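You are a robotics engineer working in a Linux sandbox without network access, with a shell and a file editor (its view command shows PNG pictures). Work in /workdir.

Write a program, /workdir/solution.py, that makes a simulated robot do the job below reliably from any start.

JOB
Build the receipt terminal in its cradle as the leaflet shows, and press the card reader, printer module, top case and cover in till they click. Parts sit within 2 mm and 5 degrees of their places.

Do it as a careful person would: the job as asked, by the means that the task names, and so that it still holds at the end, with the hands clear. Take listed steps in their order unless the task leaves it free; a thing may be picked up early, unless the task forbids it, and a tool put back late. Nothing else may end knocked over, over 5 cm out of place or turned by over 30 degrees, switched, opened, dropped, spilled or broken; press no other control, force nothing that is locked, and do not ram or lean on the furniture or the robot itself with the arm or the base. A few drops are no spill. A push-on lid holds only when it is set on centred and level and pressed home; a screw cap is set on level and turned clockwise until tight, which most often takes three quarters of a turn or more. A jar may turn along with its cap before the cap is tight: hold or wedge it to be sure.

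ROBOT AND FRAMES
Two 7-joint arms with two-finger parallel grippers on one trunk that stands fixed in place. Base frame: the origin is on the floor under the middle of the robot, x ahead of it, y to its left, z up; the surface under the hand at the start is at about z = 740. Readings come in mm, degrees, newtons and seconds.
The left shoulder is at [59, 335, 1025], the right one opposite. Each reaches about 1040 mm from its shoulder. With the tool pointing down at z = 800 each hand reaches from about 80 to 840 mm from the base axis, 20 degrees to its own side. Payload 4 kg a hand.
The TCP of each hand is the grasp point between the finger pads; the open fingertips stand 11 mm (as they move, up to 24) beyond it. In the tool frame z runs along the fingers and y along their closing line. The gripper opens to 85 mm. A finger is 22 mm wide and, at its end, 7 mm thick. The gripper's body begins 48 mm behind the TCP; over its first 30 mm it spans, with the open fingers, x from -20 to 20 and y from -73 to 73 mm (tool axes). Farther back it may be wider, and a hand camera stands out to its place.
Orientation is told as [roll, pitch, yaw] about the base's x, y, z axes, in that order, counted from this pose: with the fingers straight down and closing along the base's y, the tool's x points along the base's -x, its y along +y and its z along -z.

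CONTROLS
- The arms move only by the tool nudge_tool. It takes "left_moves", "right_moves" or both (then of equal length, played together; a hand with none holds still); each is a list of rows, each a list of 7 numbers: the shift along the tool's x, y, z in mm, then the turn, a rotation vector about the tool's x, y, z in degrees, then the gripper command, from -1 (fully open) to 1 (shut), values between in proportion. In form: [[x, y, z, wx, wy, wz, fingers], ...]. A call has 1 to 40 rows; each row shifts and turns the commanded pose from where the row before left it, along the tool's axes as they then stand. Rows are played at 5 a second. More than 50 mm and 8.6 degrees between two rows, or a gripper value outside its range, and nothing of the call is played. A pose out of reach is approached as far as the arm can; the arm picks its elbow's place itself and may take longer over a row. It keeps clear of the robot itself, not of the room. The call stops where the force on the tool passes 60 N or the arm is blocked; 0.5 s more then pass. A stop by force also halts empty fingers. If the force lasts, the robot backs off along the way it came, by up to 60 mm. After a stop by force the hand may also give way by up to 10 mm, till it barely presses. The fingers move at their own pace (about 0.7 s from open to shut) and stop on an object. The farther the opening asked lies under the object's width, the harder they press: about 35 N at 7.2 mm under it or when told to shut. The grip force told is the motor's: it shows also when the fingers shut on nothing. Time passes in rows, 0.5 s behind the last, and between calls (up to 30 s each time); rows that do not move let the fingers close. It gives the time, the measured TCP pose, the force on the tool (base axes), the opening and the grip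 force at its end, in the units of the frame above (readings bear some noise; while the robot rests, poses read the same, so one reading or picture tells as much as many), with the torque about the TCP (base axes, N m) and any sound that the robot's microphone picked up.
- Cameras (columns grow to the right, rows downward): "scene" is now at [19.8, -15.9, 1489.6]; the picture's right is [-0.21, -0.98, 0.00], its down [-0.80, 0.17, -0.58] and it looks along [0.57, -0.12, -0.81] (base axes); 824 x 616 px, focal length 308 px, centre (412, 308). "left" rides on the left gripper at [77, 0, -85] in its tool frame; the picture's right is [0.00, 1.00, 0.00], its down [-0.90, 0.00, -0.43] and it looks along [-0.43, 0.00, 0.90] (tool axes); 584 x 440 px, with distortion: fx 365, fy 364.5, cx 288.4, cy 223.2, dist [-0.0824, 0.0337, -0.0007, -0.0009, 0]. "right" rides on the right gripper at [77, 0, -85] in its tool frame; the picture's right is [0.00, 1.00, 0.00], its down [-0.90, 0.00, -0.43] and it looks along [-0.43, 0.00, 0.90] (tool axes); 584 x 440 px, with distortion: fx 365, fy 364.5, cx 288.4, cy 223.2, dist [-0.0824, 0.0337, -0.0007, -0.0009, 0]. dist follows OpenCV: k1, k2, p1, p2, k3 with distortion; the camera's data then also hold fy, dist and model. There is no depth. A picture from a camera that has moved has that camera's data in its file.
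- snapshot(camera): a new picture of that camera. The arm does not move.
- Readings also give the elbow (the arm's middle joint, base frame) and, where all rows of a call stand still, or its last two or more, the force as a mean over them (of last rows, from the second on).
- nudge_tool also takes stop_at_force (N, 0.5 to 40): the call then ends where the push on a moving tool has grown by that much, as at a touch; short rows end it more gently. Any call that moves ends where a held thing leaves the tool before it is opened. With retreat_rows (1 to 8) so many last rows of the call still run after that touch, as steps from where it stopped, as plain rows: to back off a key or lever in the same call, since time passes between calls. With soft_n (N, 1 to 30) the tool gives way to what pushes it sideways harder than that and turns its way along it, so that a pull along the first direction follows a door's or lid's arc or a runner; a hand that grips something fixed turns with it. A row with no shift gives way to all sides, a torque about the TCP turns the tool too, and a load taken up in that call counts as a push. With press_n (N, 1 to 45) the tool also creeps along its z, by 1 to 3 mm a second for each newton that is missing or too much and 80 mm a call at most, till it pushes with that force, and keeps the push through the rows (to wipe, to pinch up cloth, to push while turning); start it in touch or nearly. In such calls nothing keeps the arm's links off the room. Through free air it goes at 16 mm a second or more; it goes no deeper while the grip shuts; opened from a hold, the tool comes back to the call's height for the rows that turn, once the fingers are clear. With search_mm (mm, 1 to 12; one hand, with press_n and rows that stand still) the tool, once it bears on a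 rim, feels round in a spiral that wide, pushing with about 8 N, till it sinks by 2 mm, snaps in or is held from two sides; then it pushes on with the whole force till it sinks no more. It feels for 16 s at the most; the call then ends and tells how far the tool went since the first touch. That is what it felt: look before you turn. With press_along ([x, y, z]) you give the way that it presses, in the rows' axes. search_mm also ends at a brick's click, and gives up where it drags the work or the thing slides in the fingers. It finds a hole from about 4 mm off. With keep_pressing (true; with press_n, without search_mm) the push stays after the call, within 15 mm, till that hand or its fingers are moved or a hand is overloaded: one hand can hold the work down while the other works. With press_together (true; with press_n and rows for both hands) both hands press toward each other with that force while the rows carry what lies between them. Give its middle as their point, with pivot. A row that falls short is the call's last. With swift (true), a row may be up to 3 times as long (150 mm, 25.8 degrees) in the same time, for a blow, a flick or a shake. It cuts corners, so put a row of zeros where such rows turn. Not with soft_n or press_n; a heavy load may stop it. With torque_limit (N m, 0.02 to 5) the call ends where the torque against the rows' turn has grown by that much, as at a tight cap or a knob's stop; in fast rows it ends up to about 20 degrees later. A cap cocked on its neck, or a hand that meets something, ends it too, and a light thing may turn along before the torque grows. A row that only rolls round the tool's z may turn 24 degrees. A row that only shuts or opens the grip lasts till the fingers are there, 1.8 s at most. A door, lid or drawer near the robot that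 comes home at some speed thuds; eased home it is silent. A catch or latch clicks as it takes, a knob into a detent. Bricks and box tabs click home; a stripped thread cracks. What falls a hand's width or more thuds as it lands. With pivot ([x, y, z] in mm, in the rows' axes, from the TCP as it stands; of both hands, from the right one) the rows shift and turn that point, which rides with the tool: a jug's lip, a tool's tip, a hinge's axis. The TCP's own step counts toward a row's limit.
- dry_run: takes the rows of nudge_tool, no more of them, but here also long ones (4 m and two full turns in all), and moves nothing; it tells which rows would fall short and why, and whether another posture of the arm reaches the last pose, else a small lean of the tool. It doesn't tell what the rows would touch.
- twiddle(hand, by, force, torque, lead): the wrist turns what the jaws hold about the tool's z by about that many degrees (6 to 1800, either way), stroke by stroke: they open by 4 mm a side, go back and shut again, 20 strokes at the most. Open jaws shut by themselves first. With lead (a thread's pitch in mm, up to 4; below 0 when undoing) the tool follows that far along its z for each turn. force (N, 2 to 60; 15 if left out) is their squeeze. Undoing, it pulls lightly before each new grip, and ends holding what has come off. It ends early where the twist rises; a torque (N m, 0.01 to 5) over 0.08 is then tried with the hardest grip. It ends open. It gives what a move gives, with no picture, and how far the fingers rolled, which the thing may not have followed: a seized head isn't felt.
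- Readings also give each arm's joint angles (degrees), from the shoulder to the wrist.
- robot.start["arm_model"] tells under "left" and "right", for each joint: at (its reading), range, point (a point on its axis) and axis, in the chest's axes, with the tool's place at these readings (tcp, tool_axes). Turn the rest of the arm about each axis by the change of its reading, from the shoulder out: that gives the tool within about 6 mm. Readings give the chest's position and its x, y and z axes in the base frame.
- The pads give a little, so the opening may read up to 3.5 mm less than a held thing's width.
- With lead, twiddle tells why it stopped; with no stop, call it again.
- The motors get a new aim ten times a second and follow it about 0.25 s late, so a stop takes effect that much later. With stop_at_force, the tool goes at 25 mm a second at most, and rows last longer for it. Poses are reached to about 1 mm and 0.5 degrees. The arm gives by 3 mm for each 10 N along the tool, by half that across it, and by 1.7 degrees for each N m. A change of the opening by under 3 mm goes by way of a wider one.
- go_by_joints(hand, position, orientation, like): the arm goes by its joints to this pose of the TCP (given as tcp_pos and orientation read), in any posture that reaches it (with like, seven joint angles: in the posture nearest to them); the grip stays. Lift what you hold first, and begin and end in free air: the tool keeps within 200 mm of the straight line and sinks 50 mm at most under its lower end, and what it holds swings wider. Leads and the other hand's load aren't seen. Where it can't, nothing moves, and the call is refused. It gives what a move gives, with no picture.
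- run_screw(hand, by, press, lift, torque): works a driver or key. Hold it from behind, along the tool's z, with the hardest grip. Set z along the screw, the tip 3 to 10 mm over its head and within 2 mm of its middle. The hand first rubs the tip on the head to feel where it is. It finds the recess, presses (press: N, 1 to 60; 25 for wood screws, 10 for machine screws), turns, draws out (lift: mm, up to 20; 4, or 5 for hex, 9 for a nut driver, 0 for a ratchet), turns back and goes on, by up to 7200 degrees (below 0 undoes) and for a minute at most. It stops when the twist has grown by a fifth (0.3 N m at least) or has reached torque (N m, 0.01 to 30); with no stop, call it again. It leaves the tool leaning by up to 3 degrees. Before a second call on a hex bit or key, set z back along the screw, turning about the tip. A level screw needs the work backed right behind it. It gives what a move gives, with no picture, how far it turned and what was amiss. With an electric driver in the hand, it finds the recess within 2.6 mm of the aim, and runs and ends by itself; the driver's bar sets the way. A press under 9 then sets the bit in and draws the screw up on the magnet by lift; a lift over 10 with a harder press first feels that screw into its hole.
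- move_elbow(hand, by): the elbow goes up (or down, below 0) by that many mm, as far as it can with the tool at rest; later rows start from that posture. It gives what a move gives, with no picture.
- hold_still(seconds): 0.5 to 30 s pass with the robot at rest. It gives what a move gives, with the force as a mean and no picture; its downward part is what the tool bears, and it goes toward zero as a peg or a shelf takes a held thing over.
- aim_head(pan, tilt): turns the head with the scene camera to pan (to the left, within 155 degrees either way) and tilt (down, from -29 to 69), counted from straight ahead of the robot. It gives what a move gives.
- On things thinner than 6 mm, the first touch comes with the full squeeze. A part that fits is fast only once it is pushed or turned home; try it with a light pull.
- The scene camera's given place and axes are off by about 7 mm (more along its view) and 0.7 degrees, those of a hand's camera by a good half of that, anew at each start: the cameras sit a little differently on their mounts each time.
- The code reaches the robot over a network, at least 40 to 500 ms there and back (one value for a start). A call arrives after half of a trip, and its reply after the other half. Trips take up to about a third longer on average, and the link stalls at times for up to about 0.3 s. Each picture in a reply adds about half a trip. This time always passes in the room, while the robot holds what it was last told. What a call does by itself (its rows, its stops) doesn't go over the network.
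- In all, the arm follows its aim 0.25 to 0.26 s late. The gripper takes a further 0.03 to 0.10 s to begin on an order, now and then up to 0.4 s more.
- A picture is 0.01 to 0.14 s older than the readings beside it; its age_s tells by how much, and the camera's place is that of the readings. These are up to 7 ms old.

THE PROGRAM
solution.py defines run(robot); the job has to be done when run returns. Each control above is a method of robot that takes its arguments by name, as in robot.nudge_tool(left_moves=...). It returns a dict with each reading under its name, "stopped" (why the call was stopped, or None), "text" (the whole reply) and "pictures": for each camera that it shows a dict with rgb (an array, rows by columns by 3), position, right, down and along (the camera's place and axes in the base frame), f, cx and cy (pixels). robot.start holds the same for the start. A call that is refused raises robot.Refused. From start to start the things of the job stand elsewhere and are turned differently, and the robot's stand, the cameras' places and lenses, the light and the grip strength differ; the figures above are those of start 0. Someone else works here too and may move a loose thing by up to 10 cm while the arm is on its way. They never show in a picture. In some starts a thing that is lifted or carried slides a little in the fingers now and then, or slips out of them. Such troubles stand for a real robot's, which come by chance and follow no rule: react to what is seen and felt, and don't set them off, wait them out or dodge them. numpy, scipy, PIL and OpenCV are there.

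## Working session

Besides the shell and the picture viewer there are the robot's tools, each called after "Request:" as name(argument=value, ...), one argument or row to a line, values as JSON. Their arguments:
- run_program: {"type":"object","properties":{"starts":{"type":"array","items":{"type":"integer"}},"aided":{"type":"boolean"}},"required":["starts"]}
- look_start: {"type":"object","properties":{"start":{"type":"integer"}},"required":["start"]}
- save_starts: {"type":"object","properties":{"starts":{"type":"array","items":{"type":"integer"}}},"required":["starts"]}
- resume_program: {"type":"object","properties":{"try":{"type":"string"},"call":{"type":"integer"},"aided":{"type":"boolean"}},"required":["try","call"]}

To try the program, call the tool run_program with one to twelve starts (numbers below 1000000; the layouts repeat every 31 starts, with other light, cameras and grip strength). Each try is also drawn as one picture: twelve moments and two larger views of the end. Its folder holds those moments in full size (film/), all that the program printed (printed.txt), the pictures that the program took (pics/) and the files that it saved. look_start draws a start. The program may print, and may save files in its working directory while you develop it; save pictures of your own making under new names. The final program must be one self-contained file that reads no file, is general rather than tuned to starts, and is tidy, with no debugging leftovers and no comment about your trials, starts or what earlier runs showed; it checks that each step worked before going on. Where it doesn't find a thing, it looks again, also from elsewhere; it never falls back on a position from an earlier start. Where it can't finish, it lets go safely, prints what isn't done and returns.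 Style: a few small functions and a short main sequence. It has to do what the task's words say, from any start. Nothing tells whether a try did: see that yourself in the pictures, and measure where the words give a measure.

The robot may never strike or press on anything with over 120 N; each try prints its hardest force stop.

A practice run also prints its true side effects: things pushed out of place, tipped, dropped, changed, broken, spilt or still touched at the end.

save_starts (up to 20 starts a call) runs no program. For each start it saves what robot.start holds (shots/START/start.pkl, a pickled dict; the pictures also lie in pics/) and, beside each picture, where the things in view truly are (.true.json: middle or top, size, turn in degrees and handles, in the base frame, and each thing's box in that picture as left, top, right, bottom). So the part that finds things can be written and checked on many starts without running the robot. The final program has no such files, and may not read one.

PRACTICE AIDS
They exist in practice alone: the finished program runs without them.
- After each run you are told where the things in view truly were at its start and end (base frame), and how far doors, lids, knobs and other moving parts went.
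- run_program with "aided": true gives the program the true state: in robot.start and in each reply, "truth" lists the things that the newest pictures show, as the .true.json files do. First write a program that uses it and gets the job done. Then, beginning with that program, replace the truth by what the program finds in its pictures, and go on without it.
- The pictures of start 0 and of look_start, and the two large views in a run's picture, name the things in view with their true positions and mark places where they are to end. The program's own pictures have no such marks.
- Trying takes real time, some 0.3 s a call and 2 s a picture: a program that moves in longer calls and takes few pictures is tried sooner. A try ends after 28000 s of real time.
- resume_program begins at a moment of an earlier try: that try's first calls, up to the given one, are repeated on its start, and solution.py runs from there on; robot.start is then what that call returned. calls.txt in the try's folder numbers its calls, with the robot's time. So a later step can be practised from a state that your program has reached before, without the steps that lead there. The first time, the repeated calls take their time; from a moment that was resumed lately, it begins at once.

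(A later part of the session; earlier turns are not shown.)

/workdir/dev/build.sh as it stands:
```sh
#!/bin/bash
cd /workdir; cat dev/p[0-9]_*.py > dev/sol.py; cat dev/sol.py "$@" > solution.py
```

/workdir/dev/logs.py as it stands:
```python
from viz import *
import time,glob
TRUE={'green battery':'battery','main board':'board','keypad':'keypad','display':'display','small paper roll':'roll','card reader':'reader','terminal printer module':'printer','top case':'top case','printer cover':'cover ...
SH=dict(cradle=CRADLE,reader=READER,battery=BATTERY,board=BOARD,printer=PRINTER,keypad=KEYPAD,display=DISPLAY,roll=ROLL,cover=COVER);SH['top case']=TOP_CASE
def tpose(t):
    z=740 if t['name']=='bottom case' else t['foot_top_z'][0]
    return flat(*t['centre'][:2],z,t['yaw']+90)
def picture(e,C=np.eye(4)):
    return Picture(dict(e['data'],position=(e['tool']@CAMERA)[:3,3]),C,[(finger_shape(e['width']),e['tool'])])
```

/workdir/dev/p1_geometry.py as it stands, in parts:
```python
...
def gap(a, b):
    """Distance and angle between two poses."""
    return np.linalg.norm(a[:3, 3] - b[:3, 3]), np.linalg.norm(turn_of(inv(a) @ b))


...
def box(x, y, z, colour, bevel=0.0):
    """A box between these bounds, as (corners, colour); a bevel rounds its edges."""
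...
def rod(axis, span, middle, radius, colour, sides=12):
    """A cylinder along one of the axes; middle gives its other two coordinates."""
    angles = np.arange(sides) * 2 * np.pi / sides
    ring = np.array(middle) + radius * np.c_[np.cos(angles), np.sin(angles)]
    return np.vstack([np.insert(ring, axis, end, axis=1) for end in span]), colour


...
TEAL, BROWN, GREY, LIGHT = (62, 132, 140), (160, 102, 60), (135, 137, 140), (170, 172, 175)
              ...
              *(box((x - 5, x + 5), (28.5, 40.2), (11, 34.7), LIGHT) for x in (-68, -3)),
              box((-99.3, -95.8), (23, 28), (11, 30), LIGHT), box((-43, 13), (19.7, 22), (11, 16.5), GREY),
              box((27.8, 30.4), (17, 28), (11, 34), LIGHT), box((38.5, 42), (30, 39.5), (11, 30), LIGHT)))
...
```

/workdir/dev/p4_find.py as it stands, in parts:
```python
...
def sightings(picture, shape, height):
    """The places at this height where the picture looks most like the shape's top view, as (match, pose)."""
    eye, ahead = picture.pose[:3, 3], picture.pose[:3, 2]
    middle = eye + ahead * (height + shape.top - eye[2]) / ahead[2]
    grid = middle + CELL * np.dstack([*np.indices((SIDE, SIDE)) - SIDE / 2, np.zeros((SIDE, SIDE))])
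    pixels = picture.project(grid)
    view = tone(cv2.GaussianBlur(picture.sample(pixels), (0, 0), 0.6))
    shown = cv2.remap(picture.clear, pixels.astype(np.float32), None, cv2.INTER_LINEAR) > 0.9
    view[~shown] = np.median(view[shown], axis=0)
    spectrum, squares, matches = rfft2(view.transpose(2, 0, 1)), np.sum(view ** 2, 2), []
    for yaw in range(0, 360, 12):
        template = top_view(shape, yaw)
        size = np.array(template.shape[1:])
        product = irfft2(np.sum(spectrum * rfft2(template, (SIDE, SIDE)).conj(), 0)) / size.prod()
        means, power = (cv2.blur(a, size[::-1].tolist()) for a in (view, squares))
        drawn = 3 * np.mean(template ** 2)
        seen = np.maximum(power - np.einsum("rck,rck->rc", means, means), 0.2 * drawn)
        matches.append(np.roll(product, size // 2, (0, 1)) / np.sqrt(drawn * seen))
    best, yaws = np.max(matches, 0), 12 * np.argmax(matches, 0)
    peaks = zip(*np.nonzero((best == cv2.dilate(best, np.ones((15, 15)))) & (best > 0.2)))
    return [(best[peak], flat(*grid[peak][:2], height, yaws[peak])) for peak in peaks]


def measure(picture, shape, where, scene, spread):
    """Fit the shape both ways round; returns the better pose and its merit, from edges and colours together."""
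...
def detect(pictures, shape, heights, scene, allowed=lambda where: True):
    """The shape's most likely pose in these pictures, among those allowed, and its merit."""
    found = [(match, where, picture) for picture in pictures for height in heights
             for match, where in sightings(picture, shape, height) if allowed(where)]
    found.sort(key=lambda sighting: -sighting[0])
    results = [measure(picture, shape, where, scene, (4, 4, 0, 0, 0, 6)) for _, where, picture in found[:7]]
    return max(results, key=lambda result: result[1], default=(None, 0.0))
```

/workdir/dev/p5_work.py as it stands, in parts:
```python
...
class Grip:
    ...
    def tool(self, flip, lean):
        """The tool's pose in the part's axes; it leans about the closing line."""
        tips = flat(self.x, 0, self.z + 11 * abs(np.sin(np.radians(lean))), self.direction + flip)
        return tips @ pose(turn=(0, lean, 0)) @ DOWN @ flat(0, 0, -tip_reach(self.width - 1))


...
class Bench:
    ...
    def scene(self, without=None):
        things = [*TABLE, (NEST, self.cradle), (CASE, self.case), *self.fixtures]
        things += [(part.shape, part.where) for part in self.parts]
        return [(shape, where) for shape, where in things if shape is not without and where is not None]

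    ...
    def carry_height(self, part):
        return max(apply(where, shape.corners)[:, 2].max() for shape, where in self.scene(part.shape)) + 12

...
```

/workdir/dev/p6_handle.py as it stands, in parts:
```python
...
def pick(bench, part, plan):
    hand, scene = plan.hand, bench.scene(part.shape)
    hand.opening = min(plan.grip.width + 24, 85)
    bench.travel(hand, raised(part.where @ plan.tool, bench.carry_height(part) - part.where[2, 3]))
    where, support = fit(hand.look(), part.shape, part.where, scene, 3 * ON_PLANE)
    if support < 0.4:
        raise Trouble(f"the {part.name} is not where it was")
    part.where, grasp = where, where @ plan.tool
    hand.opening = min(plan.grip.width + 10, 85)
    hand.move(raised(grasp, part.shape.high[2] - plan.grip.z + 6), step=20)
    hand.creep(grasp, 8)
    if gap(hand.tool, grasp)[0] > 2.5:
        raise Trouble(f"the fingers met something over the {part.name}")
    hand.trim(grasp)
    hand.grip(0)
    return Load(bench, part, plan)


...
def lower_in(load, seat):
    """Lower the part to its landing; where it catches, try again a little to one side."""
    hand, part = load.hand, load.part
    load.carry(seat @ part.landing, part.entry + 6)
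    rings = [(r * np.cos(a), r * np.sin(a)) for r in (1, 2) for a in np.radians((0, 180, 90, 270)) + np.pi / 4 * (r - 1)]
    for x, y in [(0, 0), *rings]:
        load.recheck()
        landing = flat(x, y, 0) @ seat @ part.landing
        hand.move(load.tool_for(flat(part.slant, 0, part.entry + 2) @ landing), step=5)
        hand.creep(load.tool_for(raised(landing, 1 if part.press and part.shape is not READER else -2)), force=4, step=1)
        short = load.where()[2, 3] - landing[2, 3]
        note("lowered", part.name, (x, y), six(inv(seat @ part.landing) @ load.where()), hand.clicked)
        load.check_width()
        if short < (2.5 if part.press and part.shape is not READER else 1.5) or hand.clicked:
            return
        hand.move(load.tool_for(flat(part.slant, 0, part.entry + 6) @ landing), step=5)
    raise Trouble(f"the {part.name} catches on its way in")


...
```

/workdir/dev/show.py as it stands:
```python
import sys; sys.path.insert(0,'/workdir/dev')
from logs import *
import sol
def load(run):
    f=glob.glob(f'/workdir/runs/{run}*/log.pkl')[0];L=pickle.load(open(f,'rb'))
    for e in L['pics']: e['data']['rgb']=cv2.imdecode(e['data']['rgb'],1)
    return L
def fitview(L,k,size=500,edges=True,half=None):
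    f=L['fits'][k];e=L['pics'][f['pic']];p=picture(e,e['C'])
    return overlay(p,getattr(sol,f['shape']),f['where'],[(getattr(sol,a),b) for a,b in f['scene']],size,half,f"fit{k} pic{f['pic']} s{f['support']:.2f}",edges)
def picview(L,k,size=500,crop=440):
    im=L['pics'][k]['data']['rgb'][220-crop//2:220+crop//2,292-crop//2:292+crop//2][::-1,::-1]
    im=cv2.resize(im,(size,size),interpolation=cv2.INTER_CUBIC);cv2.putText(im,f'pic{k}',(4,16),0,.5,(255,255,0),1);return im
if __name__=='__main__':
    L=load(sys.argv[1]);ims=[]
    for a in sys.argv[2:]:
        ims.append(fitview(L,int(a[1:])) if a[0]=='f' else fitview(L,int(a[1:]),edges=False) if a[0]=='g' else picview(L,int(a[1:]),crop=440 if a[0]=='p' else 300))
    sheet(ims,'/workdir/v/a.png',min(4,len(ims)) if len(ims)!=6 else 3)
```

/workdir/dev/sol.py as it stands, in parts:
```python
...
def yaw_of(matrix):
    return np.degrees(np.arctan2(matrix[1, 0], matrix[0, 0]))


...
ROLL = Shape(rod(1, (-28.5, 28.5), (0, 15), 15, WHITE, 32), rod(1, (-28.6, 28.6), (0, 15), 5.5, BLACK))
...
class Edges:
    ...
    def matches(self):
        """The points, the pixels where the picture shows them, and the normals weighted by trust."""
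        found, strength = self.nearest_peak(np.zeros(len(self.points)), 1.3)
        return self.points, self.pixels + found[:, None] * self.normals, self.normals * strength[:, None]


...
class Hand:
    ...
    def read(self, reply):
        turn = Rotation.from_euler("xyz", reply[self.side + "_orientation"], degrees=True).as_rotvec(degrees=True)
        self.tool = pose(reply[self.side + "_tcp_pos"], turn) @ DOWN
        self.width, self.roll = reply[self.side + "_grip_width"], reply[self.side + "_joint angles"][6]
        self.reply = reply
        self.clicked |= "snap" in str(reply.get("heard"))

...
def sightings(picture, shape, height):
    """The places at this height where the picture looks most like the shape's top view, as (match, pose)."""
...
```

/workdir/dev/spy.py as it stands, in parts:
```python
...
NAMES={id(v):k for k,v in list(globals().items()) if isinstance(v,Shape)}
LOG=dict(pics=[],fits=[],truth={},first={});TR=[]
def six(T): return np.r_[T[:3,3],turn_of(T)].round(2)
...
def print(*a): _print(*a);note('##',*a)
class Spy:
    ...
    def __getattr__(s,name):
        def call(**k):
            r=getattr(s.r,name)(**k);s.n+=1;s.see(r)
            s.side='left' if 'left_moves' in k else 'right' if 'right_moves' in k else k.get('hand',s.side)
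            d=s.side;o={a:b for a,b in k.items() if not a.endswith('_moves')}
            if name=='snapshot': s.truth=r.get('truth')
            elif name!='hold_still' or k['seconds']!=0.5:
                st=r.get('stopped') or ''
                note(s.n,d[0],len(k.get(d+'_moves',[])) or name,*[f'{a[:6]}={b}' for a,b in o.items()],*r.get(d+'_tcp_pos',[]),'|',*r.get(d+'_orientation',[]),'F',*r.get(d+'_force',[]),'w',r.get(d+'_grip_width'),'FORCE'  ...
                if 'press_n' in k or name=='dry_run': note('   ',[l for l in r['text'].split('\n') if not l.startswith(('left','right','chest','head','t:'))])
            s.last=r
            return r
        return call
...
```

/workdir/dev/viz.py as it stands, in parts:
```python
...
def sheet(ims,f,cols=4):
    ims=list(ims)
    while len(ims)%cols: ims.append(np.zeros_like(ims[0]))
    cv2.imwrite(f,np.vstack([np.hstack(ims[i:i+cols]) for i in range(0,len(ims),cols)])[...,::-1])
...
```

Request:
run_program(
  starts=[42,59,36],
)

```text
start 42: the program ran to its end; ended at 597 s after 335 calls; force stops 0; side effects: none; picture: runs/011_start42/film.png
truly, at the start (base frame, mm): green battery middle [727.0, 174.0, 749.0], turned -84.0 degrees; main board middle [468.0, 279.0, 757.0], turned -74.0 degrees; keypad middle [463.0, -78.0, 746.0], turned -15.0 degrees; display middle [399.0, 144.0, 745.0], turned -149.0 degrees; small paper roll middle [611.0, 358.0, 755.0], turned 171.0 degrees; card reader middle [597.0, -59.0, 745.0], turned 81.0 degrees; terminal printer module middle [635.0, 239.0, 756.0], turned -97.0 degrees; top case middle [387.0, -223.0, 756.0], turned 137.0 degrees; printer cover middle [701.0, -182.0, 757.0], turned 172.0 degrees; bottom case middle [595.0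, 60.0, 765.0], turned -90.0 degrees; roll rest middle [700.0, 330.0, 744.0], turned 0.0 degrees
truly, at the end (base frame, mm): keypad middle [527.0, 61.0, 782.0], turned -90.0 degrees; display middle [592.0, 61.0, 781.0], turned 90.0 degrees; small paper roll middle [611.0, 358.0, 755.0], turned 171.0 degrees; terminal printer module middle [664.0, 61.0, 767.0], turned -90.0 degrees; top case middle [559.0, 60.0, 786.0], turned -90.0 degrees; printer cover middle [701.0, -182.0, 757.0], turned 172.0 degrees; module nest middle [555.0, -475.0, 750.0], turned -86.0 degrees; board rest middle [468.0, 279.0, 747.0], turned 14.0 degrees; bare printer module middle [678.0, -520.0, 756.0], turned 82.0 degrees; roll rest middle [700.0, 330.0, 744.0], turned 0.0 degrees
Starting again: the fingers met something over the card reader.
Stopped: the paper roll is not to be seen. Not done: paper roll, cover.

start 59: the program ran to its end; ended at 770 s after 396 calls; force stops 0; side effects: none; picture: runs/011_start59/film.png
truly, at the start (base frame, mm): green battery middle [682.0, 265.0, 749.0], turned -168.0 degrees; main board middle [651.0, 144.0, 757.0], turned -103.0 degrees; keypad middle [556.0, -170.0, 746.0], turned -107.0 degrees; display middle [426.0, -66.0, 745.0], turned 122.0 degrees; small paper roll middle [511.0, -42.0, 755.0], turned 145.0 degrees; card reader middle [471.0, 92.0, 745.0], turned -166.0 degrees; terminal printer module middle [809.0, 86.0, 756.0], turned 113.0 degrees; top case middle [690.0, -384.0, 756.0], turned -22.0 degrees; printer cover middle [723.0, -225.0, 757.0], turned -133.0 degrees; board rest middle [651.0, 144.0, 747.0], turned -15.0 degrees; bottom case middle [695.0, -40.0, 765.0], turned -90.0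 degrees
truly, at the end (base frame, mm): main board middle [660.0, -40.0, 773.0], turned -90.0 degrees; keypad middle [628.0, -40.0, 782.0], turned -90.0 degrees; display middle [692.0, -40.0, 781.0], turned 90.0 degrees; small paper roll middle [774.0, -41.0, 770.0], turned -90.0 degrees; card reader middle [618.0, -40.0, 756.0], turned -90.0 degrees; terminal printer module middle [765.0, -40.0, 767.0], turned -90.0 degrees; top case middle [660.0, -40.0, 786.0], turned -90.0 degrees; printer cover middle [765.0, -40.0, 788.0], turned -90.0 degrees; module nest middle [655.0, -575.0, 750.0], turned -86.0 degrees; board rest middle [651.0, 144.0, 747.0], turned -15.0 degrees
Starting again: the battery is not where it was.
The terminal is built.

start 36: the program ran to its end; ended at 258 s after 141 calls; force stops 0; side effects: tm board is still touched; picture: runs/011_start36/film.png
truly, at the start (base frame, mm): green battery middle [369.0, -72.0, 749.0], turned 161.0 degrees; main board middle [537.0, 56.0, 757.0], turned -123.0 degrees; keypad middle [584.0, -214.0, 746.0], turned 85.0 degrees; display middle [417.0, -284.0, 745.0], turned -168.0 degrees; small paper roll middle [861.0, 177.0, 755.0], turned -141.0 degrees; card reader middle [698.0, 78.0, 745.0], turned 63.0 degrees; terminal printer module middle [707.0, -197.0, 756.0], turned 117.0 degrees; top case middle [549.0, -468.0, 756.0], turned -104.0 degrees; printer cover middle [699.0, -338.0, 757.0], turned 61.0 degrees; bottom case middle [595.0, -90.0, 765.0], turned -90.0 degrees; board rest middle [537.0, 56.0, 747.0], turned -35.0 degrees; module nest middle [555.0, -625.0, 750.0], turned -86.0 degrees; roll rest middle [700.0, 180.0, 744.0], turned 0.0 degrees; pink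 display cloth middle [844.0, -412.0, 760.0]
truly, at the end (base frame, mm): green battery middle [579.0, -82.0, 770.0], turned -92.0 degrees; main board middle [396.0, 439.0, 953.0], turned -180.0 degrees; keypad middle [584.0, -214.0, 746.0], turned 85.0 degrees; display middle [417.0, -284.0, 745.0], turned -168.0 degrees; small paper roll middle [861.0, 177.0, 755.0], turned -141.0 degrees; card reader middle [517.0, -83.0, 762.0], turned -91.0 degrees; terminal printer module middle [707.0, -197.0, 756.0], turned 117.0 degrees; top case middle [549.0, -468.0, 756.0], turned -104.0 degrees; printer cover middle [699.0, -338.0, 757.0], turned 61.0 degrees; module nest middle [555.0, -625.0, 750.0], turned -86.0 degrees; bare printer module middle [678.0, -670.0, 756.0], turned 82.0 degrees; bottom case middle [595.0, -85.0, 771.0], turned -91.0 degrees
Starting again: the left hand did not get to its place (stopped in row 5 (left hand): the held thing left the tool; the commanded pose is now the measured one).
Stopped: the left hand did not get to its place (None). Not done: main board, printer module, keypad, display, top case, paper roll, cover.
```

```bash
cd /workdir; grep -vE '^[0-9]+ |^   fit' runs/011_start59/trace.txt | cut -c1-170
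```

```text
calibrated right [ 2.06 -0.19  6.08 -0.27 -0.18  0.22] [695.16 -39.53 740.     0.     0.     0.07] 0.2
calibrated left [ 2.46  2.24 -3.08  0.03  0.13 -0.36] [695.18 -39.55 740.     0.     0.     0.16] 0.21
spotted card reader [472.76  91.82 740.     0.     0.   -75.8 ] 0.94
spotted battery [682.47 265.1  740.     0.     0.   -78.12] 0.88
spotted main board [650.91 143.84 754.     0.     0.   -12.81] 0.83
spotted keypad [ 556.52 -168.71  740.      0.      0.    -17.37] 0.89
spotted display [427.3  -66.74 740.     0.     0.    32.52] 0.82
spotted top case [ 691.92 -383.75  740.      0.      0.     67.81] 0.75
spotted paper roll [512.16 -40.7  740.     0.     0.    55.44] 0.94
spotted cover [ 723.84 -224.51  740.      0.      0.    -42.82] 0.95
spotted printer module [ 809.28   85.5   740.     -0.     -0.   -156.44] 0.69
close card reader [471.6   92.3  740.     0.     0.   -76.07] 0.88
## plan card reader right 3 Grip(x=0, z=3.5, direction=90, width=28, lean=9, fits_case=True) [ 0. -0.  0.] seat
in hand [ 0.13 -0.1  -0.2  -0.35 -0.11  0.17] 0.92
lowered card reader (0, 0) [-0.08  0.34 -0.14  0.27  0.1  -0.11] False
fingertips [ 1.02  1.09  0.3  -0.1  -0.1   0.06] True
inspect card reader [-0.18 -0.03  0.    0.    0.    0.36] 0.94 case [-0.05 -0.74  0.    0.    0.   -0.08]
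close battery [683.22 265.02 740.     0.     0.   -78.3 ] 0.79
## plan battery left 8 Grip(x=-7, z=7.5, direction=0, width=38, lean=21, fits_case=True) [ 0. -6.  0.] seat
## Starting again: the battery is not where it was.
close battery [688.28 264.93 740.     0.     0.   -79.17] 0.02
spotted battery [733.2  309.22 740.     0.     0.   -77.77] 0.9
spotted main board [652.86 144.48 754.     0.     0.   -12.56] 0.81
spotted keypad [ 556.82 -170.23  740.      0.      0.    -17.38] 0.89
spotted display [427.57 -66.62 740.     0.     0.    32.49] 0.82
spotted top case [ 690.86 -383.87  740.      0.      0.     67.88] 0.75
spotted paper roll [ 512.34  -40.65  740.     -0.     -0.   -124.62] 0.95
spotted cover [ 723.57 -224.59  740.      0.      0.    -42.84] 0.95
spotted printer module [ 810.35   85.4   740.     -0.     -0.   -157.13] 0.73
close battery [733.75 309.36 740.     0.     0.   -77.73] 0.79
## plan battery left 8 Grip(x=-7, z=7.5, direction=0, width=38, lean=21, fits_case=True) [ 0. -6.  0.] seat
in hand [-0.94 -0.17 -4.67 -0.43  6.84 -0.08] 0.86
lowered battery (0, 0) [ 0.14  0.35 -0.63 -0.07 -0.16 -0.3 ] False
inspect battery [0.02 0.39 0.   0.   0.   0.38] 0.72 case [-0.65 -0.63  0.    0.    0.   -0.05]
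close main board [651.46 143.86 754.     0.     0.   -12.75] 0.83
## plan main board left 5 Grip(x=0, z=-4, direction=0, width=56, lean=24, fits_case=True) [-0. -6.  0.] seat
in hand [-0.03 -0.01 -0.03 -0.04 -0.04  0.  ] 0.7
lowered main board (0, 0) [ 0.11 -0.33 -0.4  -0.2  -0.   -0.15] False
inspect main board [ 0.64 -0.56  0.    0.    0.   -0.09] 0.71 case [-0.44 -0.81  0.    0.    0.   -0.04]
close printer module [ 809.05   85.79  740.     -0.     -0.   -156.7 ] 0.73
## plan printer module left 49 Grip(x=1.5, z=23, direction=0, width=71, lean=24, fits_case=True) [ 0. 24. -0.] [504.84  79.9  740.     0.     0.     0.  ]
in hand [ 0.88  0.19 -2.91  0.1  -4.24  0.06] 0.68
close printer module [505.02  79.36 740.15  -0.24  -0.04   0.32] 0.73
## plan printer module right 15 Grip(x=1.5, z=23, direction=0, width=71, lean=24, fits_case=True) [  0. -15.   0.] seat
in hand [-0.11  0.04  0.03 -0.04  0.18 -0.01] 0.67
lowered printer module (0, 0) [-0.51  0.62  3.34  0.34  0.16  0.21] False
in hand [-0.27 -0.21  0.01 -0.03  0.22 -0.06] 0.67
lowered printer module (np.float64(1.0), np.float64(0.0)) [ 1.14 -0.64  1.34 -0.14  0.16  0.1 ] False
pushed [ 0.72  0.18  0.15 -0.24  0.06 -0.03] True
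inspect printer module [ 0.86 -0.13  0.    0.    0.    0.1 ] 0.76 case [ 0.01 -0.48  0.    0.    0.    0.09]
close keypad [ 555.61 -169.9   740.      0.      0.    -17.36] 0.9
## plan keypad right 0 Grip(x=0, z=5.5, direction=90, width=51.4, lean=12, fits_case=True) [ 0. -0.  0.] seat
in hand [-0.06 -0.04 -0.2   0.1   0.02  0.05] 0.6
lowered keypad (0, 0) [ 1.81 -0.76  6.5   0.1   0.1   0.08] False
in hand [-0.04  0.15 -0.14  0.08  0.06  0.02] 0.6
lowered keypad (np.float64(1.0), np.float64(0.0)) [ 0.67 -0.13  0.4  -0.2  -0.1  -0.29] False
inspect keypad [ 0.27 -0.46  0.    0.    0.   -0.12] 0.87 case [ 0.73 -0.23  0.    0.    0.   -0.02]
close display [426.58 -66.28 740.     0.     0.    32.4 ] 0.8
## plan display right 5 Grip(x=0, z=0.4, direction=0, width=76, lean=6, fits_case=True) [ 0. -0.  0.] seat
in hand [-0.19  0.18 -0.12  0.04 -0.02 -0.13] 0.79
lowered display (0, 0) [-0.66 -0.36  0.3   0.   -0.1  -0.07] False
inspect display [ 0.19 -0.33  0.    0.    0.    0.08] 0.99 case [ 0.13 -0.64  0.    0.    0.   -0.07]
close top case [ 690.38 -384.1   740.      0.      0.     67.88] 0.71
## plan top case right 0 Grip(x=-7, z=18, direction=0, width=78, lean=18, fits_case=True) [ 0. -0.  0.] seat
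in hand [ 0.07  0.17 -0.02  0.15 -0.02  0.01] 0.71
lowered top case (0, 0) [ 0.29  1.04  1.41 -0.1  -0.1  -0.22] False
pushed [ 0.23  0.79  0.38 -0.    0.2  -0.22] True
inspect top case [ 0.53 -0.07  0.    0.    0.   -0.15] 0.83 case [ 0.56 -0.38  0.    0.    0.   -0.06]
close paper roll [511.52 -41.64 740.     0.     0.    55.25] 0.96
## plan paper roll right 16 Grip(x=0, z=20, direction=0, width=57, lean=24, fits_case=True) [ 0. 18. -0.] seat
in hand [-0.3   0.18  0.1   0.2  -0.02  0.1 ] 0.93
lowered paper roll (0, 0) [-0.08  1.43  0.11  0.09  0.1   0.2 ] False
inspect paper roll [-1.04  1.01  0.    0.    0.    0.04] 1.0 case [ 0.21 -0.5   0.    0.    0.    0.12]
close cover [ 723.14 -224.76  740.      0.      0.    -42.86] 0.92
## plan cover right 15 Grip(x=0, z=26, direction=0, width=32, lean=24, fits_case=True) [  0. -18.   0.] seat
in hand [ 0.08  0.02  0.07  0.04 -0.01  0.04] 0.8
lowered cover (0, 0) [0.83 0.5  2.99 0.1  0.1  0.25] False
in hand [-0.1  -0.06  0.06  0.09 -0.01  0.07] 0.72
lowered cover (np.float64(1.0), np.float64(0.0)) [ 0.15 -0.21  1.01  0.19 -0.1  -0.21] False
pushed [-0.14  0.1   0.2   0.09 -0.   -0.24] True
inspect cover [ 0.97 -0.19  0.    0.    0.   -0.27] 0.99 case [ 0.21 -0.5   0.    0.    0.    0.12]
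## The terminal is built.
```

```bash
cd /workdir; grep -E 'roll|Starting' runs/011_start42/trace.txt | cut -c1-170; grep -B14 -A3 'Starting' runs/011_start42/trace.txt | cut -c1-170; echo; grep -vE '^[0-9]+ |^   fit' runs/011_start36/trace.txt | cut -c1-170|tail -22; tail -42 runs/011_start36/trace.txt | cut -c1-190
```

```text
spotted paper roll [805.71 -47.57 740.     0.     0.     1.8 ] 0.42
## Starting again: the fingers met something over the card reader.
spotted paper roll [806.7  -47.6  740.     0.     0.     2.02] 0.43
spotted paper roll [800.14 -10.39 740.     0.     0.     6.67] 0.44
## Stopped: the paper roll is not to be seen. Not done: paper roll, cover.
spotted printer module [635.59 239.92 740.     0.     0.    -7.25] 0.8
66 l 13 401.0 439.9 960.1 | -0.1 -0.1 -69.8 F -0.1 -0.6 -0.2 w 85.2  
67 r 35 587.7 -55.0 840.9 | 0.0 0.0 -7.7 F -0.8 0.4 -1.2 w 84.9  
69 pic 20 right [587.8 -54.8 841.6] F [0.26, 0.03, 0.4]
   fit 0 pic 20 READER [-0.23  0.34  0.    0.    0.   -0.4 ] s 0.91
   fit 1 pic 20 READER [-5.05 -0.35  0.    0.    0.   -0.29] s 0.84
close card reader [597.43 -58.9  740.     0.     0.   170.96] 0.9
## plan card reader left 0 Grip(x=0, z=3.5, direction=90, width=28, lean=9, fits_case=True) [ 0. -0.  0.] seat
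70 r 13 398.7 -439.7 959.4 | 0.2 -0.1 -39.9 F -0.4 0.6 -0.5 w 84.9  
71 l 14 599.7 -59.2 812.9 | 0.1 0.3 -99.0 F 0.6 0.9 0.6 w 52.2  
73 pic 21 left [599.5 -59.3 813.6] F [-0.2, 0.03, 0.21]
   fit 2 pic 21 READER [ 0.53  0.06  0.    0.    0.   -0.19] s 0.96
74 l 2 596.5 -58.1 779.7 | -0.2 -0.2 -99.1 F -0.2 0.0 -0.2 w 38.2  
75 l 7 stop_a=8 594.1 -58.1 769.0 | -0.2 -0.1 -99.1 F 0.3 0.4 0.8 w 38.2  
## Starting again: the fingers met something over the card reader.
76 l 9 594.6 -58.1 851.5 | -0.2 -0.1 -99.1 F -0.1 -0.7 -0.4 w 38.2  
77 l 1 594.6 -58.2 851.3 | -0.2 -0.2 -99.1 F -0.5 0.0 -0.4 w 85.0  
78 l 15 398.8 440.0 962.5 | -0.2 -0.1 -99.1 F -0.4 0.0 1.0 w 85.0  

spotted main board [537.05  55.94 754.     0.     0.   -32.65] 0.85
spotted keypad [ 583.82 -214.5   740.      0.      0.    174.68] 0.93
spotted display [ 416.86 -283.69  740.      0.      0.    102.44] 0.88
spotted top case [ 548.77 -467.27  740.      0.      0.    -13.69] 0.74
spotted paper roll [804.33  14.1  740.     0.     0.    -0.85] 0.42
spotted cover [ 698.17 -337.5   740.      0.      0.    150.64] 0.92
spotted printer module [ 706.66 -196.65  740.     -0.     -0.   -153.58] 0.79
close card reader [698.22  77.46 740.     0.     0.   153.12] 0.89
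## plan card reader left 2 Grip(x=0, z=3.5, direction=90, width=28, lean=9, fits_case=True) [ 0. -0.  0.] seat
in hand [ 0.08 -0.09  0.07  0.09 -1.36  0.08] 0.99
lowered card reader (0, 0) [ 0.23  0.39  0.32 -0.05 -0.   -0.15] False
fingertips [-0.65 -0.52  0.1  -0.    0.2   0.18] True
inspect card reader [-0.   -0.04  0.    0.    0.    0.27] 0.92 case [-0.55  0.28  0.    0.    0.   -0.  ]
close battery [ 369.83  -71.58  740.     -0.     -0.   -109.22] 0.79
## plan battery left 0 Grip(x=-7, z=7.5, direction=0, width=38, lean=21, fits_case=True) [ 0. -0.  0.] seat
in hand [ 0.2  -0.16  0.15 -0.11  0.16 -0.17] 0.9
lowered battery (0, 0) [ 0.66 -0.59  0.21 -0.2  -0.1   0.08] False
inspect battery [ 0.08 -0.53  0.    0.    0.   -0.17] 0.91 case [-0.53  0.25  0.    0.    0.    0.05]
close main board [537.21  56.5  754.     0.     0.   -32.65] 0.84
## plan main board left 0 Grip(x=0, z=-4, direction=0, width=56, lean=24, fits_case=True) [ 0. -0.  0.] seat
## Starting again: the left hand did not get to its place (stopped in row 5 (left hand): the held thing left the tool; the commanded pose is now the measured one).
## Stopped: the left hand did not get to its place (None). Not done: main board, printer module, keypad, display, top case, paper roll, cover.
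112 l 32 571.2 -88.4 817.4 | -0.1 -0.1 -0.2 F 0.1 0.5 -0.5 w 38.1  
113 l 6 stop_a=5 571.0 -88.4 793.5 | -0.1 0.0 -0.2 F -0.7 -0.1 -0.6 w 38.1  
115 pic 28 left [571.2 -88.5 794.3] F [0.2, -0.15, -0.99]
   fit 16 pic 28 BATTERY [ 0.12 -0.02  0.14  0.37  0.44 -0.11] s 0.86
   fit 17 pic 28 BATTERY [-0.1  -0.21  0.11 -0.26  0.91 -0.19] s 0.9
in hand [ 0.2  -0.16  0.15 -0.11  0.16 -0.17] 0.9
   fit 18 pic 28 BATTERY [ 0.4  -0.12  0.   -0.    0.   -0.13] s 0.83
116 l 1 570.8 -90.0 790.4 | -0.1 0.0 -0.3 F -0.4 -0.1 -0.9 w 38.1  
117 l 12 stop_a=4 571.4 -89.9 781.9 | -0.2 0.0 -0.2 F 0.1 -0.4 1.6 w 38.1  
lowered battery (0, 0) [ 0.66 -0.59  0.21 -0.2  -0.1   0.08] False
118 l 1 571.3 -89.9 780.2 | -0.2 0.1 -0.2 F -1.0 0.7 0.0 w 44.2  
119 l 6 571.0 -89.6 825.0 | -0.2 0.1 -0.3 F 0.3 0.0 0.0 w 44.2  
120 l 2 558.5 -88.5 893.1 | -0.1 0.0 -4.4 F -0.5 0.2 -1.0 w 85.0  
122 pic 29 left [558.9 -88.1 892.7] F [0.04, 0.5, 0.04]
   fit 19 pic 29 NEST [ 0.02 -0.16  0.    0.    0.   -0.02] s 0.94
   fit 20 pic 29 CASE [ 0.01 -0.03  0.    0.    0.    0.05] s 0.83
   fit 21 pic 29 BATTERY [ 0.08 -0.53  0.    0.    0.   -0.17] s 0.91
inspect battery [ 0.08 -0.53  0.    0.    0.   -0.17] 0.91 case [-0.53  0.25  0.    0.    0.    0.05]
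123 l 4 527.1 53.7 851.8 | 0.0 -0.2 4.5 F -0.5 0.4 -0.4 w 85.0  
125 pic 30 left [527.3  53.8 852.1] F [-0.09, 0.08, -0.08]
   fit 22 pic 30 BOARD [-0.17  0.55  0.    0.    0.    0.  ] s 0.78
   fit 23 pic 30 BOARD [1.3  2.28 0.   0.   0.   0.17] s 0.31
close main board [537.21  56.5  754.     0.     0.   -32.65] 0.84
## plan main board left 0 Grip(x=0, z=-4, direction=0, width=56, lean=24, fits_case=True) [ 0. -0.  0.] seat
126 l 18 536.3 57.5 803.9 | 0.3 -0.1 147.4 F -0.6 0.5 0.4 w 80.1  
128 pic 31 left [536.1  57.5 803.9] F [-0.19, 0.08, 0.06]
   fit 24 pic 31 BOARD [-0.59  0.    0.    0.    0.   -0.16] s 0.71
129 l 1 537.2 55.8 785.7 | -0.2 -0.2 147.4 F 0.3 -1.0 -0.5 w 66.5  
130 l 9 stop_a=8 536.0 56.4 769.9 | -0.3 -0.1 147.4 F 0.6 -0.5 -0.5 w 66.5  
132 l 1 537.5 57.4 768.9 | 0.3 0.1 147.4 F 1.2 -0.6 0.1 w 66.5  
133 l 1 537.2 56.3 769.4 | 0.2 0.1 147.4 F 0.6 -0.1 0.6 w 55.9  
135 pic 32 left [537.2  56.4 769.4] F [0.04, -0.26, 0.27]
   fit 25 pic 32 BOARD [-0.25 -0.12  0.    0.    0.   -0.07] s 0.71
   fit 26 pic 32 BOARD [-0.43 -0.02 -0.37 -0.06  0.26  0.06] s 0.7
136 l 3 537.2 56.5 801.9 | 0.2 0.1 147.4 F -0.5 0.7 -0.7 w 55.9  
137 l 5 548.6 -96.7 801.6 | 0.0 -0.3 178.6 F 0.2 1.5 -0.1 w 48.4 stopped in row 5 (left hand): the held thing left the tool; the commanded pose is now the measured one 
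## Starting again: the left hand did not get to its place (stopped in row 5 (left hand): the held thing left the tool; the commanded pose is now the measured one).
138 l 1 547.7 -89.6 801.8 | -1.1 -0.7 179.8 F -5.4 11.4 3.0 w 27.0  
139 l 1 547.4 -89.7 801.7 | -0.9 -0.5 179.7 F -9.2 20.7 4.7 w 27.0  
## Stopped: the left hand did not get to its place (None). Not done: main board, printer module, keypad, display, top case, paper roll, cover.
140 l 17 425.0 436.2 942.1 | 2.0 0.5 177.0 F 0.4 -0.1 -0.8 w 6.3  
141 l 1 402.1 438.7 959.8 | -0.1 0.0 179.7 F -0.1 -0.3 -0.4 w 6.3  
```

View /workdir/runs/011_start36/film.png

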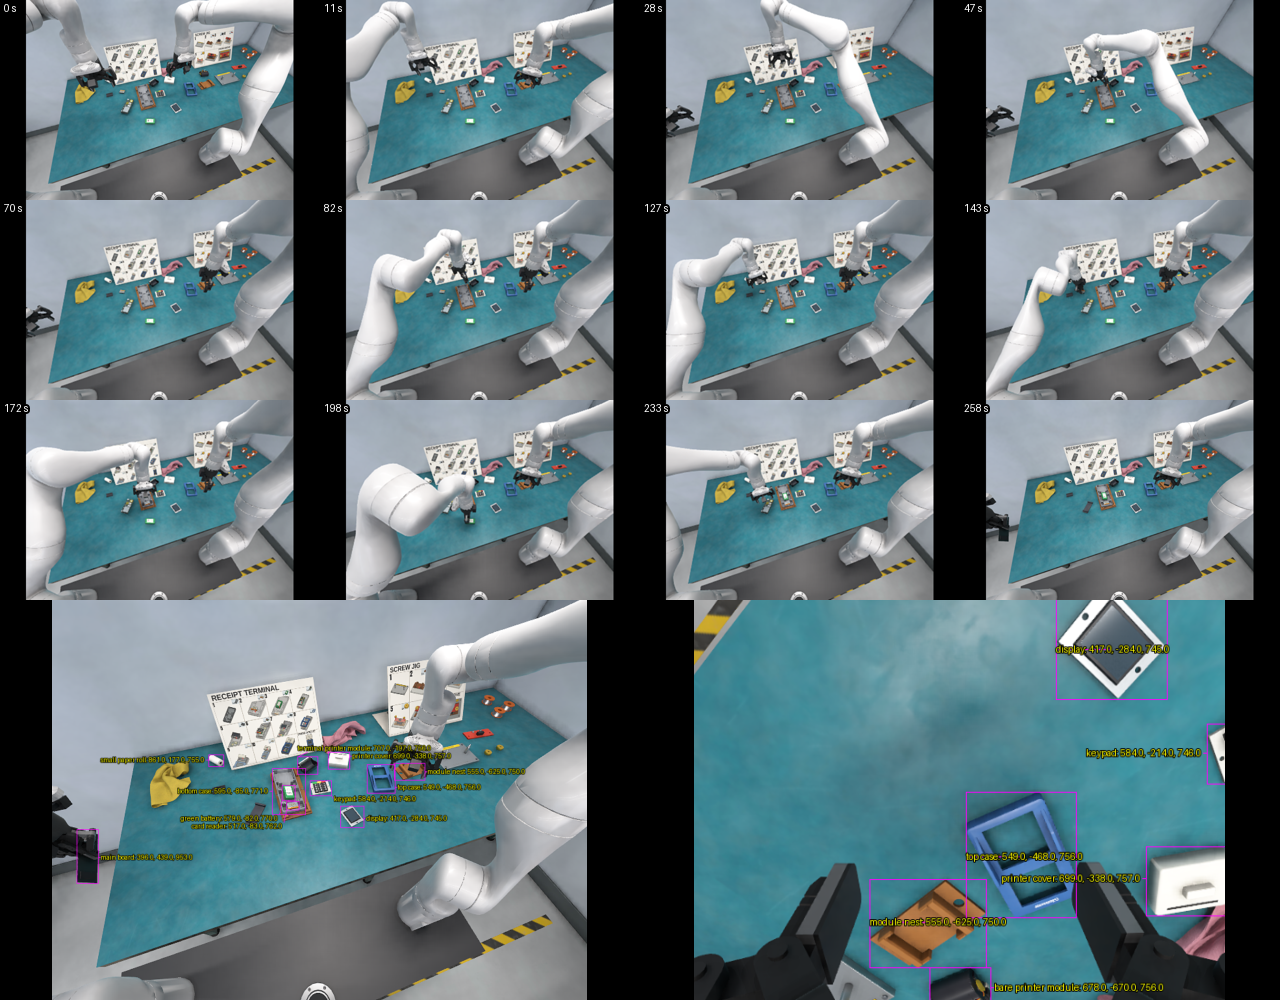

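```bash
cd /workdir; ls runs/011_start36 runs/011_start36/film; tail -8 runs/011_start36/calls.txt | cut -c1-300
```

```text
runs/011_start36:
calls.txt
film
film.png
log.pkl
pics
printed.txt
solution.py
trace.txt

runs/011_start36/film:
00_0s.png
01_11s.png
02_28s.png
03_47s.png
04_70s.png
05_82s.png
06_127s.png
07_143s.png
08_172s.png
09_198s.png
10_233s.png
11_258s.png
134 247.9 s hold_still
135 248.0 s snapshot
136 249.7 s nudge_tool
137 251.7 s nudge_tool
138 252.6 s nudge_tool
139 253.5 s nudge_tool
140 257.6 s nudge_tool
141 258.4 s nudge_tool
```

```bash
cd /workdir; cat > /tmp/r.py <<'E'
import sys; sys.path.insert(0,'/workdir/dev')
from show import *
for r,xy in (('011_start42',(611,358)),('011_start36',(861,177))):
    L=load(r);C={e['side']:e['C'] for e in L['pics']}
    P=[picture(e,C[e['side']]) for e in L['pics'][:8]]
    S=sorted([(m,*w[:2,3],yaw_of(w),k) for k,p in enumerate(P) for m,w in sightings(p,ROLL,740)],reverse=True)
    print(np.round(S[:9],2));print([(k,np.round(s,2)) for k,s in enumerate(S) if np.hypot(s[1]-xy[0],s[2]-xy[1])<15])
L=load('011_start36')
sheet([picview(L,1),picview(L,14,crop=300),picview(L,25,crop=300),picview(L,29,crop=300)],'v/a.png',4)
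E
python /tmp/r.py
```

```text
[[   1.12  804.06 -249.46    0.      7.  ]
 [   1.09  804.06  -46.96    0.      7.  ]
 [   1.06  804.06  -24.46    0.      7.  ]
 [   1.04  849.5   190.85   84.      6.  ]
 [   1.01  796.48  -38.57    0.      3.  ]
 [   1.    804.06 -186.96    0.      7.  ]
 [   0.92  608.91  358.03   84.      1.  ]
 [   0.9   798.12 -278.92    0.      4.  ]
 [   0.89  796.48   73.93    0.      3.  ]]
[(6, array([  0.92, 608.91, 358.03,  84.  ,   1.  ])), (17, array([  0.82, 610.4 , 354.89,  84.  ,   0.  ])), (21, array([  0.8 , 610.07, 350.86,  84.  ,   2.  ]))]
[[   1.27  801.    359.91    0.      0.  ]
 [   1.    799.34 -196.81    0.      7.  ]
 [   1.    797.06 -381.38    0.      4.  ]
 [   1.    801.72   11.99    0.      3.  ]
 [   0.97  799.34  -76.81    0.      7.  ]
 [   0.96  799.34   15.69    0.      7.  ]
 [   0.95  799.34 -174.31    0.      7.  ]
 [   0.94  801.72  -68.01    0.      3.  ]
 [   0.91  797.06 -336.38    0.      4.  ]]
[(10, array([  0.84, 857.33, 178.59, 132.  ,   2.  ])), (65, array([  0.54, 850.28, 166.66, 132.  ,   6.  ]))]
```

View /workdir/v/a.png

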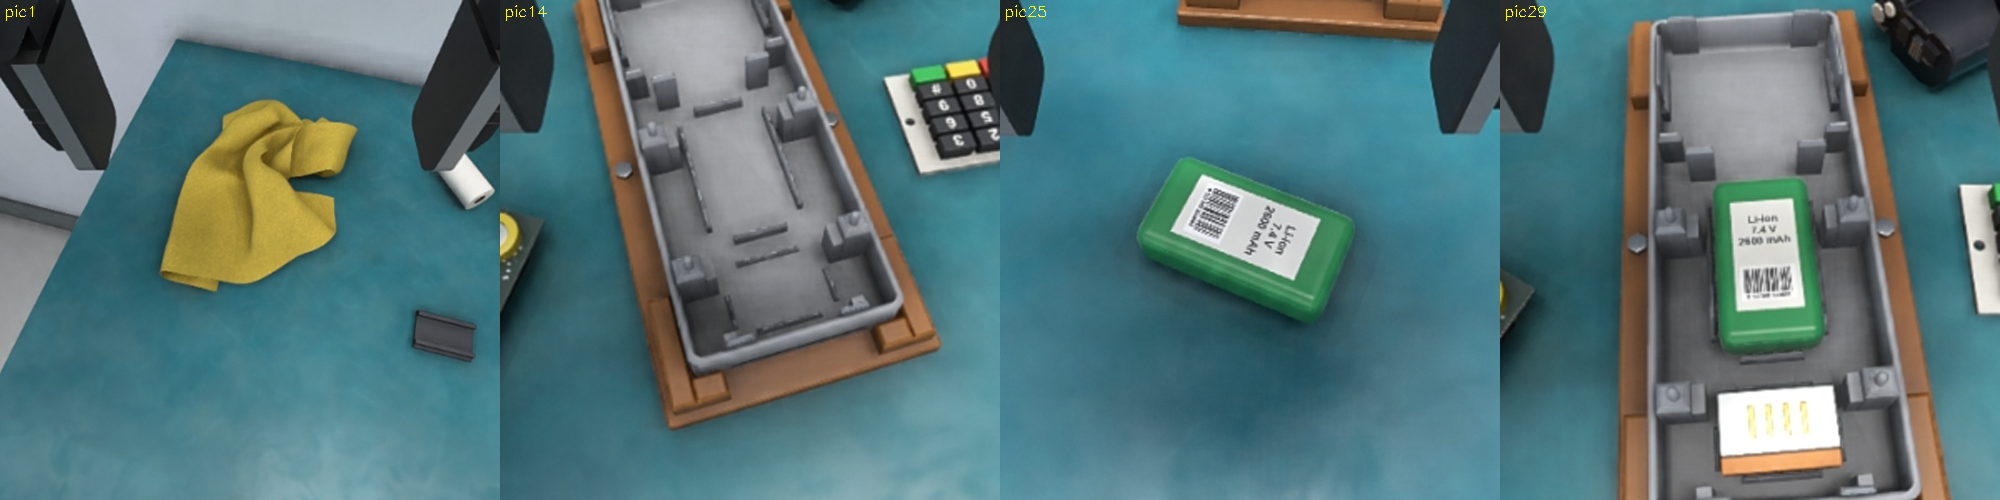

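```bash
cd /workdir; python - <<'E'
p='dev/p1_geometry.py';s=open(p).read()
s=s.replace('''              box((-99.3, -95.8)''','''              *(rod(2, (34.7, 42), (x, 34), 1.6, LIGHT, 6) for x in (-68, -3)),
              box((-99.3, -95.8)''')
open(p,'w').write(s)
p='dev/p4_find.py';s=open(p).read()
s=s.replace('''        matches.append(np.roll(product, size // 2, (0, 1)) / np.sqrt(drawn * seen))
''','''        inside = np.pad(product[:1 - size[0], :1 - size[1]], np.c_[size // 2, size // 2])
        matches.append(inside / np.sqrt(drawn * seen))
''')
s=s.replace('''    results = [measure(picture, shape, where, scene, (4, 4, 0, 0, 0, 6)) for _, where, picture in found[:7]]
    return max(results, key=lambda result: result[1], default=(None, 0.0))
''','''    best = None, 0.0
    for count, (_, where, picture) in enumerate(found[:16]):
        best = max(best, measure(picture, shape, where, scene, (4, 4, 0, 0, 0, 6)), key=lambda result: result[1])
        if count >= 3 and best[1] > 0.7:
            break
    return best
''')
open(p,'w').write(s)
p='dev/p5_work.py';s=open(p).read()
s=s.replace("self.scene(part.shape)) + 12","self.scene(part.shape)) + 22")
open(p,'w').write(s)
p='dev/p6_handle.py';s=open(p).read()
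s=s.replace("if gap(hand.tool, grasp)[0] > 2.5:","if hand.tool[2, 3] > grasp[2, 3] + 2.5:")
s=s.replace("part.name, (x, y), six","part.name, np.round((x, y), 1), six")
open(p,'w').write(s)
p='dev/spy.py';s=open(p).read()
s=s.replace("LOG=dict(pics=[],","LOG=dict(calls=[],pics=[],")
s=s.replace("            s.last=r\n","            s.last=r;LOG['calls'].append((name,k,{a:b for a,b in r.items() if a not in('pictures','text','truth')}))\n")
open(p,'w').write(s)
E
bash dev/build.sh dev/spy.py; python /tmp/r.py
```

```text
[[   0.92  608.91  358.03   84.      1.  ]
 [   0.82  610.4   354.89   84.      0.  ]
 [   0.8   775.4    84.89   12.      0.  ]
 [   0.8   610.07  350.86   84.      2.  ]
 [   0.78  713.98  171.43   96.      3.  ]
 [   0.77  720.07  170.86   96.      2.  ]
 [   0.77  591.48  353.93  108.      3.  ]
 [   0.76  721.41  178.03   96.      1.  ]
 [   0.72  844.5  -361.65   60.      6.  ]]
[(0, array([  0.92, 608.91, 358.03,  84.  ,   1.  ])), (1, array([  0.82, 610.4 , 354.89,  84.  ,   0.  ])), (3, array([  0.8 , 610.07, 350.86,  84.  ,   2.  ]))]
[[   0.84  857.33  178.59  132.      2.  ]
 [   0.75  369.22  -65.51  156.      3.  ]
 [   0.74  689.83   73.59  156.      2.  ]
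 [   0.72  392.06 -291.38   12.      4.  ]
 [   0.71  681.72   81.99  144.      3.  ]
 [   0.71  690.28   64.16  156.      6.  ]
 [   0.7   389.34 -276.81   12.      7.  ]
 [   0.68  369.34  -71.81  156.      7.  ]
 [   0.67  676.     87.41  144.      0.  ]]
[(0, array([  0.84, 857.33, 178.59, 132.  ,   2.  ])), (36, array([  0.54, 850.28, 166.66, 132.  ,   6.  ]))]
```

Request:
run_program(
  starts=[36,42,37],
)

```text
start 36: the program ran to its end; ended at 636 s after 359 calls; force stops 0; side effects: none; picture: runs/012_start36/film.png
truly, at the start (base frame, mm): green battery middle [369.0, -72.0, 749.0], turned 161.0 degrees; main board middle [537.0, 56.0, 757.0], turned -123.0 degrees; keypad middle [584.0, -214.0, 746.0], turned 85.0 degrees; display middle [417.0, -284.0, 745.0], turned -168.0 degrees; small paper roll middle [861.0, 177.0, 755.0], turned -141.0 degrees; card reader middle [698.0, 78.0, 745.0], turned 63.0 degrees; terminal printer module middle [707.0, -197.0, 756.0], turned 117.0 degrees; top case middle [549.0, -468.0, 756.0], turned -104.0 degrees; printer cover middle [699.0, -338.0, 757.0], turned 61.0 degrees; bottom case middle [595.0, -90.0, 765.0], turned -90.0 degrees; board rest middle [537.0, 56.0, 747.0], turned -35.0 degrees; module nest middle [555.0, -625.0, 750.0], turned -86.0 degrees; roll rest middle [700.0, 180.0, 744.0], turned 0.0 degrees; pink display cloth middle [844.0, -412.0, 760.0]
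truly, at the end (base frame, mm): keypad middle [527.0, -90.0, 782.0], turned -90.0 degrees; display middle [591.0, -90.0, 781.0], turned 90.0 degrees; small paper roll middle [673.0, -89.0, 770.0], turned 90.0 degrees; top case middle [559.0, -90.0, 786.0], turned -90.0 degrees; printer cover middle [664.0, -89.0, 788.0], turned -90.0 degrees; module nest middle [555.0, -625.0, 750.0], turned -86.0 degrees; bare printer module middle [678.0, -670.0, 756.0], turned 82.0 degrees; bottom case middle [595.0, -90.0, 765.0], turned -90.0 degrees
Starting again: the battery is not in the fingers.
The terminal is built.

start 42: the program ran to its end; ended at 619 s after 334 calls; force stops 0; side effects: none; picture: runs/012_start42/film.png
truly, at the start (base frame, mm): green battery middle [727.0, 174.0, 749.0], turned -84.0 degrees; main board middle [468.0, 279.0, 757.0], turned -74.0 degrees; keypad middle [463.0, -78.0, 746.0], turned -15.0 degrees; display middle [399.0, 144.0, 745.0], turned -149.0 degrees; small paper roll middle [611.0, 358.0, 755.0], turned 171.0 degrees; card reader middle [597.0, -59.0, 745.0], turned 81.0 degrees; terminal printer module middle [635.0, 239.0, 756.0], turned -97.0 degrees; top case middle [387.0, -223.0, 756.0], turned 137.0 degrees; printer cover middle [701.0, -182.0, 757.0], turned 172.0 degrees; bottom case middle [595.0, 60.0, 765.0], turned -90.0 degrees; roll rest middle [700.0, 330.0, 744.0], turned 0.0 degrees
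truly, at the end (base frame, mm): keypad middle [527.0, 60.0, 782.0], turned -90.0 degrees; display middle [593.0, 60.0, 781.0], turned -90.0 degrees; small paper roll middle [674.0, 61.0, 770.0], turned -90.0 degrees; terminal printer module middle [665.0, 60.0, 767.0], turned -90.0 degrees; top case middle [560.0, 60.0, 786.0], turned -90.0 degrees; printer cover middle [665.0, 60.0, 788.0], turned -90.0 degrees; module nest middle [555.0, -475.0, 750.0], turned -86.0 degrees; board rest middle [468.0, 279.0, 747.0], turned 14.0 degrees; bare printer module middle [678.0, -520.0, 756.0], turned 82.0 degrees; roll rest middle [700.0, 330.0, 744.0], turned 0.0 degrees
The terminal is built.

start 37: the program ran to its end; ended at 708 s after 408 calls; force stops 0; side effects: none; picture: runs/012_start37/film.png
truly, at the start (base frame, mm): green battery middle [599.0, 402.0, 749.0], turned -158.0 degrees; main board middle [560.0, 290.0, 757.0], turned -77.0 degrees; keypad middle [518.0, -166.0, 746.0], turned 133.0 degrees; display middle [683.0, -70.0, 745.0], turned -123.0 degrees; small paper roll middle [522.0, 128.0, 755.0], turned -168.0 degrees; card reader middle [495.0, 29.0, 745.0], turned -5.0 degrees; terminal printer module middle [714.0, 321.0, 756.0], turned 1.0 degrees; top case middle [791.0, -284.0, 756.0], turned 132.0 degrees; printer cover middle [797.0, -73.0, 757.0], turned 72.0 degrees; board rest middle [560.0, 290.0, 747.0], turned 11.0 degrees; roll rest middle [800.0, 330.0, 744.0], turned 0.0 degrees; bottom case middle [695.0, 60.0, 765.0], turned -90.0 degrees; yellow display cloth middle [916.0, 515.0, 754.0]
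truly, at the end (base frame, mm): keypad middle [627.0, 60.0, 782.0], turned -91.0 degrees; display middle [692.0, 60.0, 781.0], turned -90.0 degrees; top case middle [659.0, 60.0, 786.0], turned -90.0 degrees; printer cover middle [764.0, 60.0, 788.0], turned -90.0 degrees; board rest middle [560.0, 290.0, 747.0], turned 11.0 degrees; module nest middle [655.0, -475.0, 750.0], turned -86.0 degrees; bare printer module middle [778.0, -520.0, 756.0], turned 82.0 degrees
Starting again: the display is not where it was.
The terminal is built.
```

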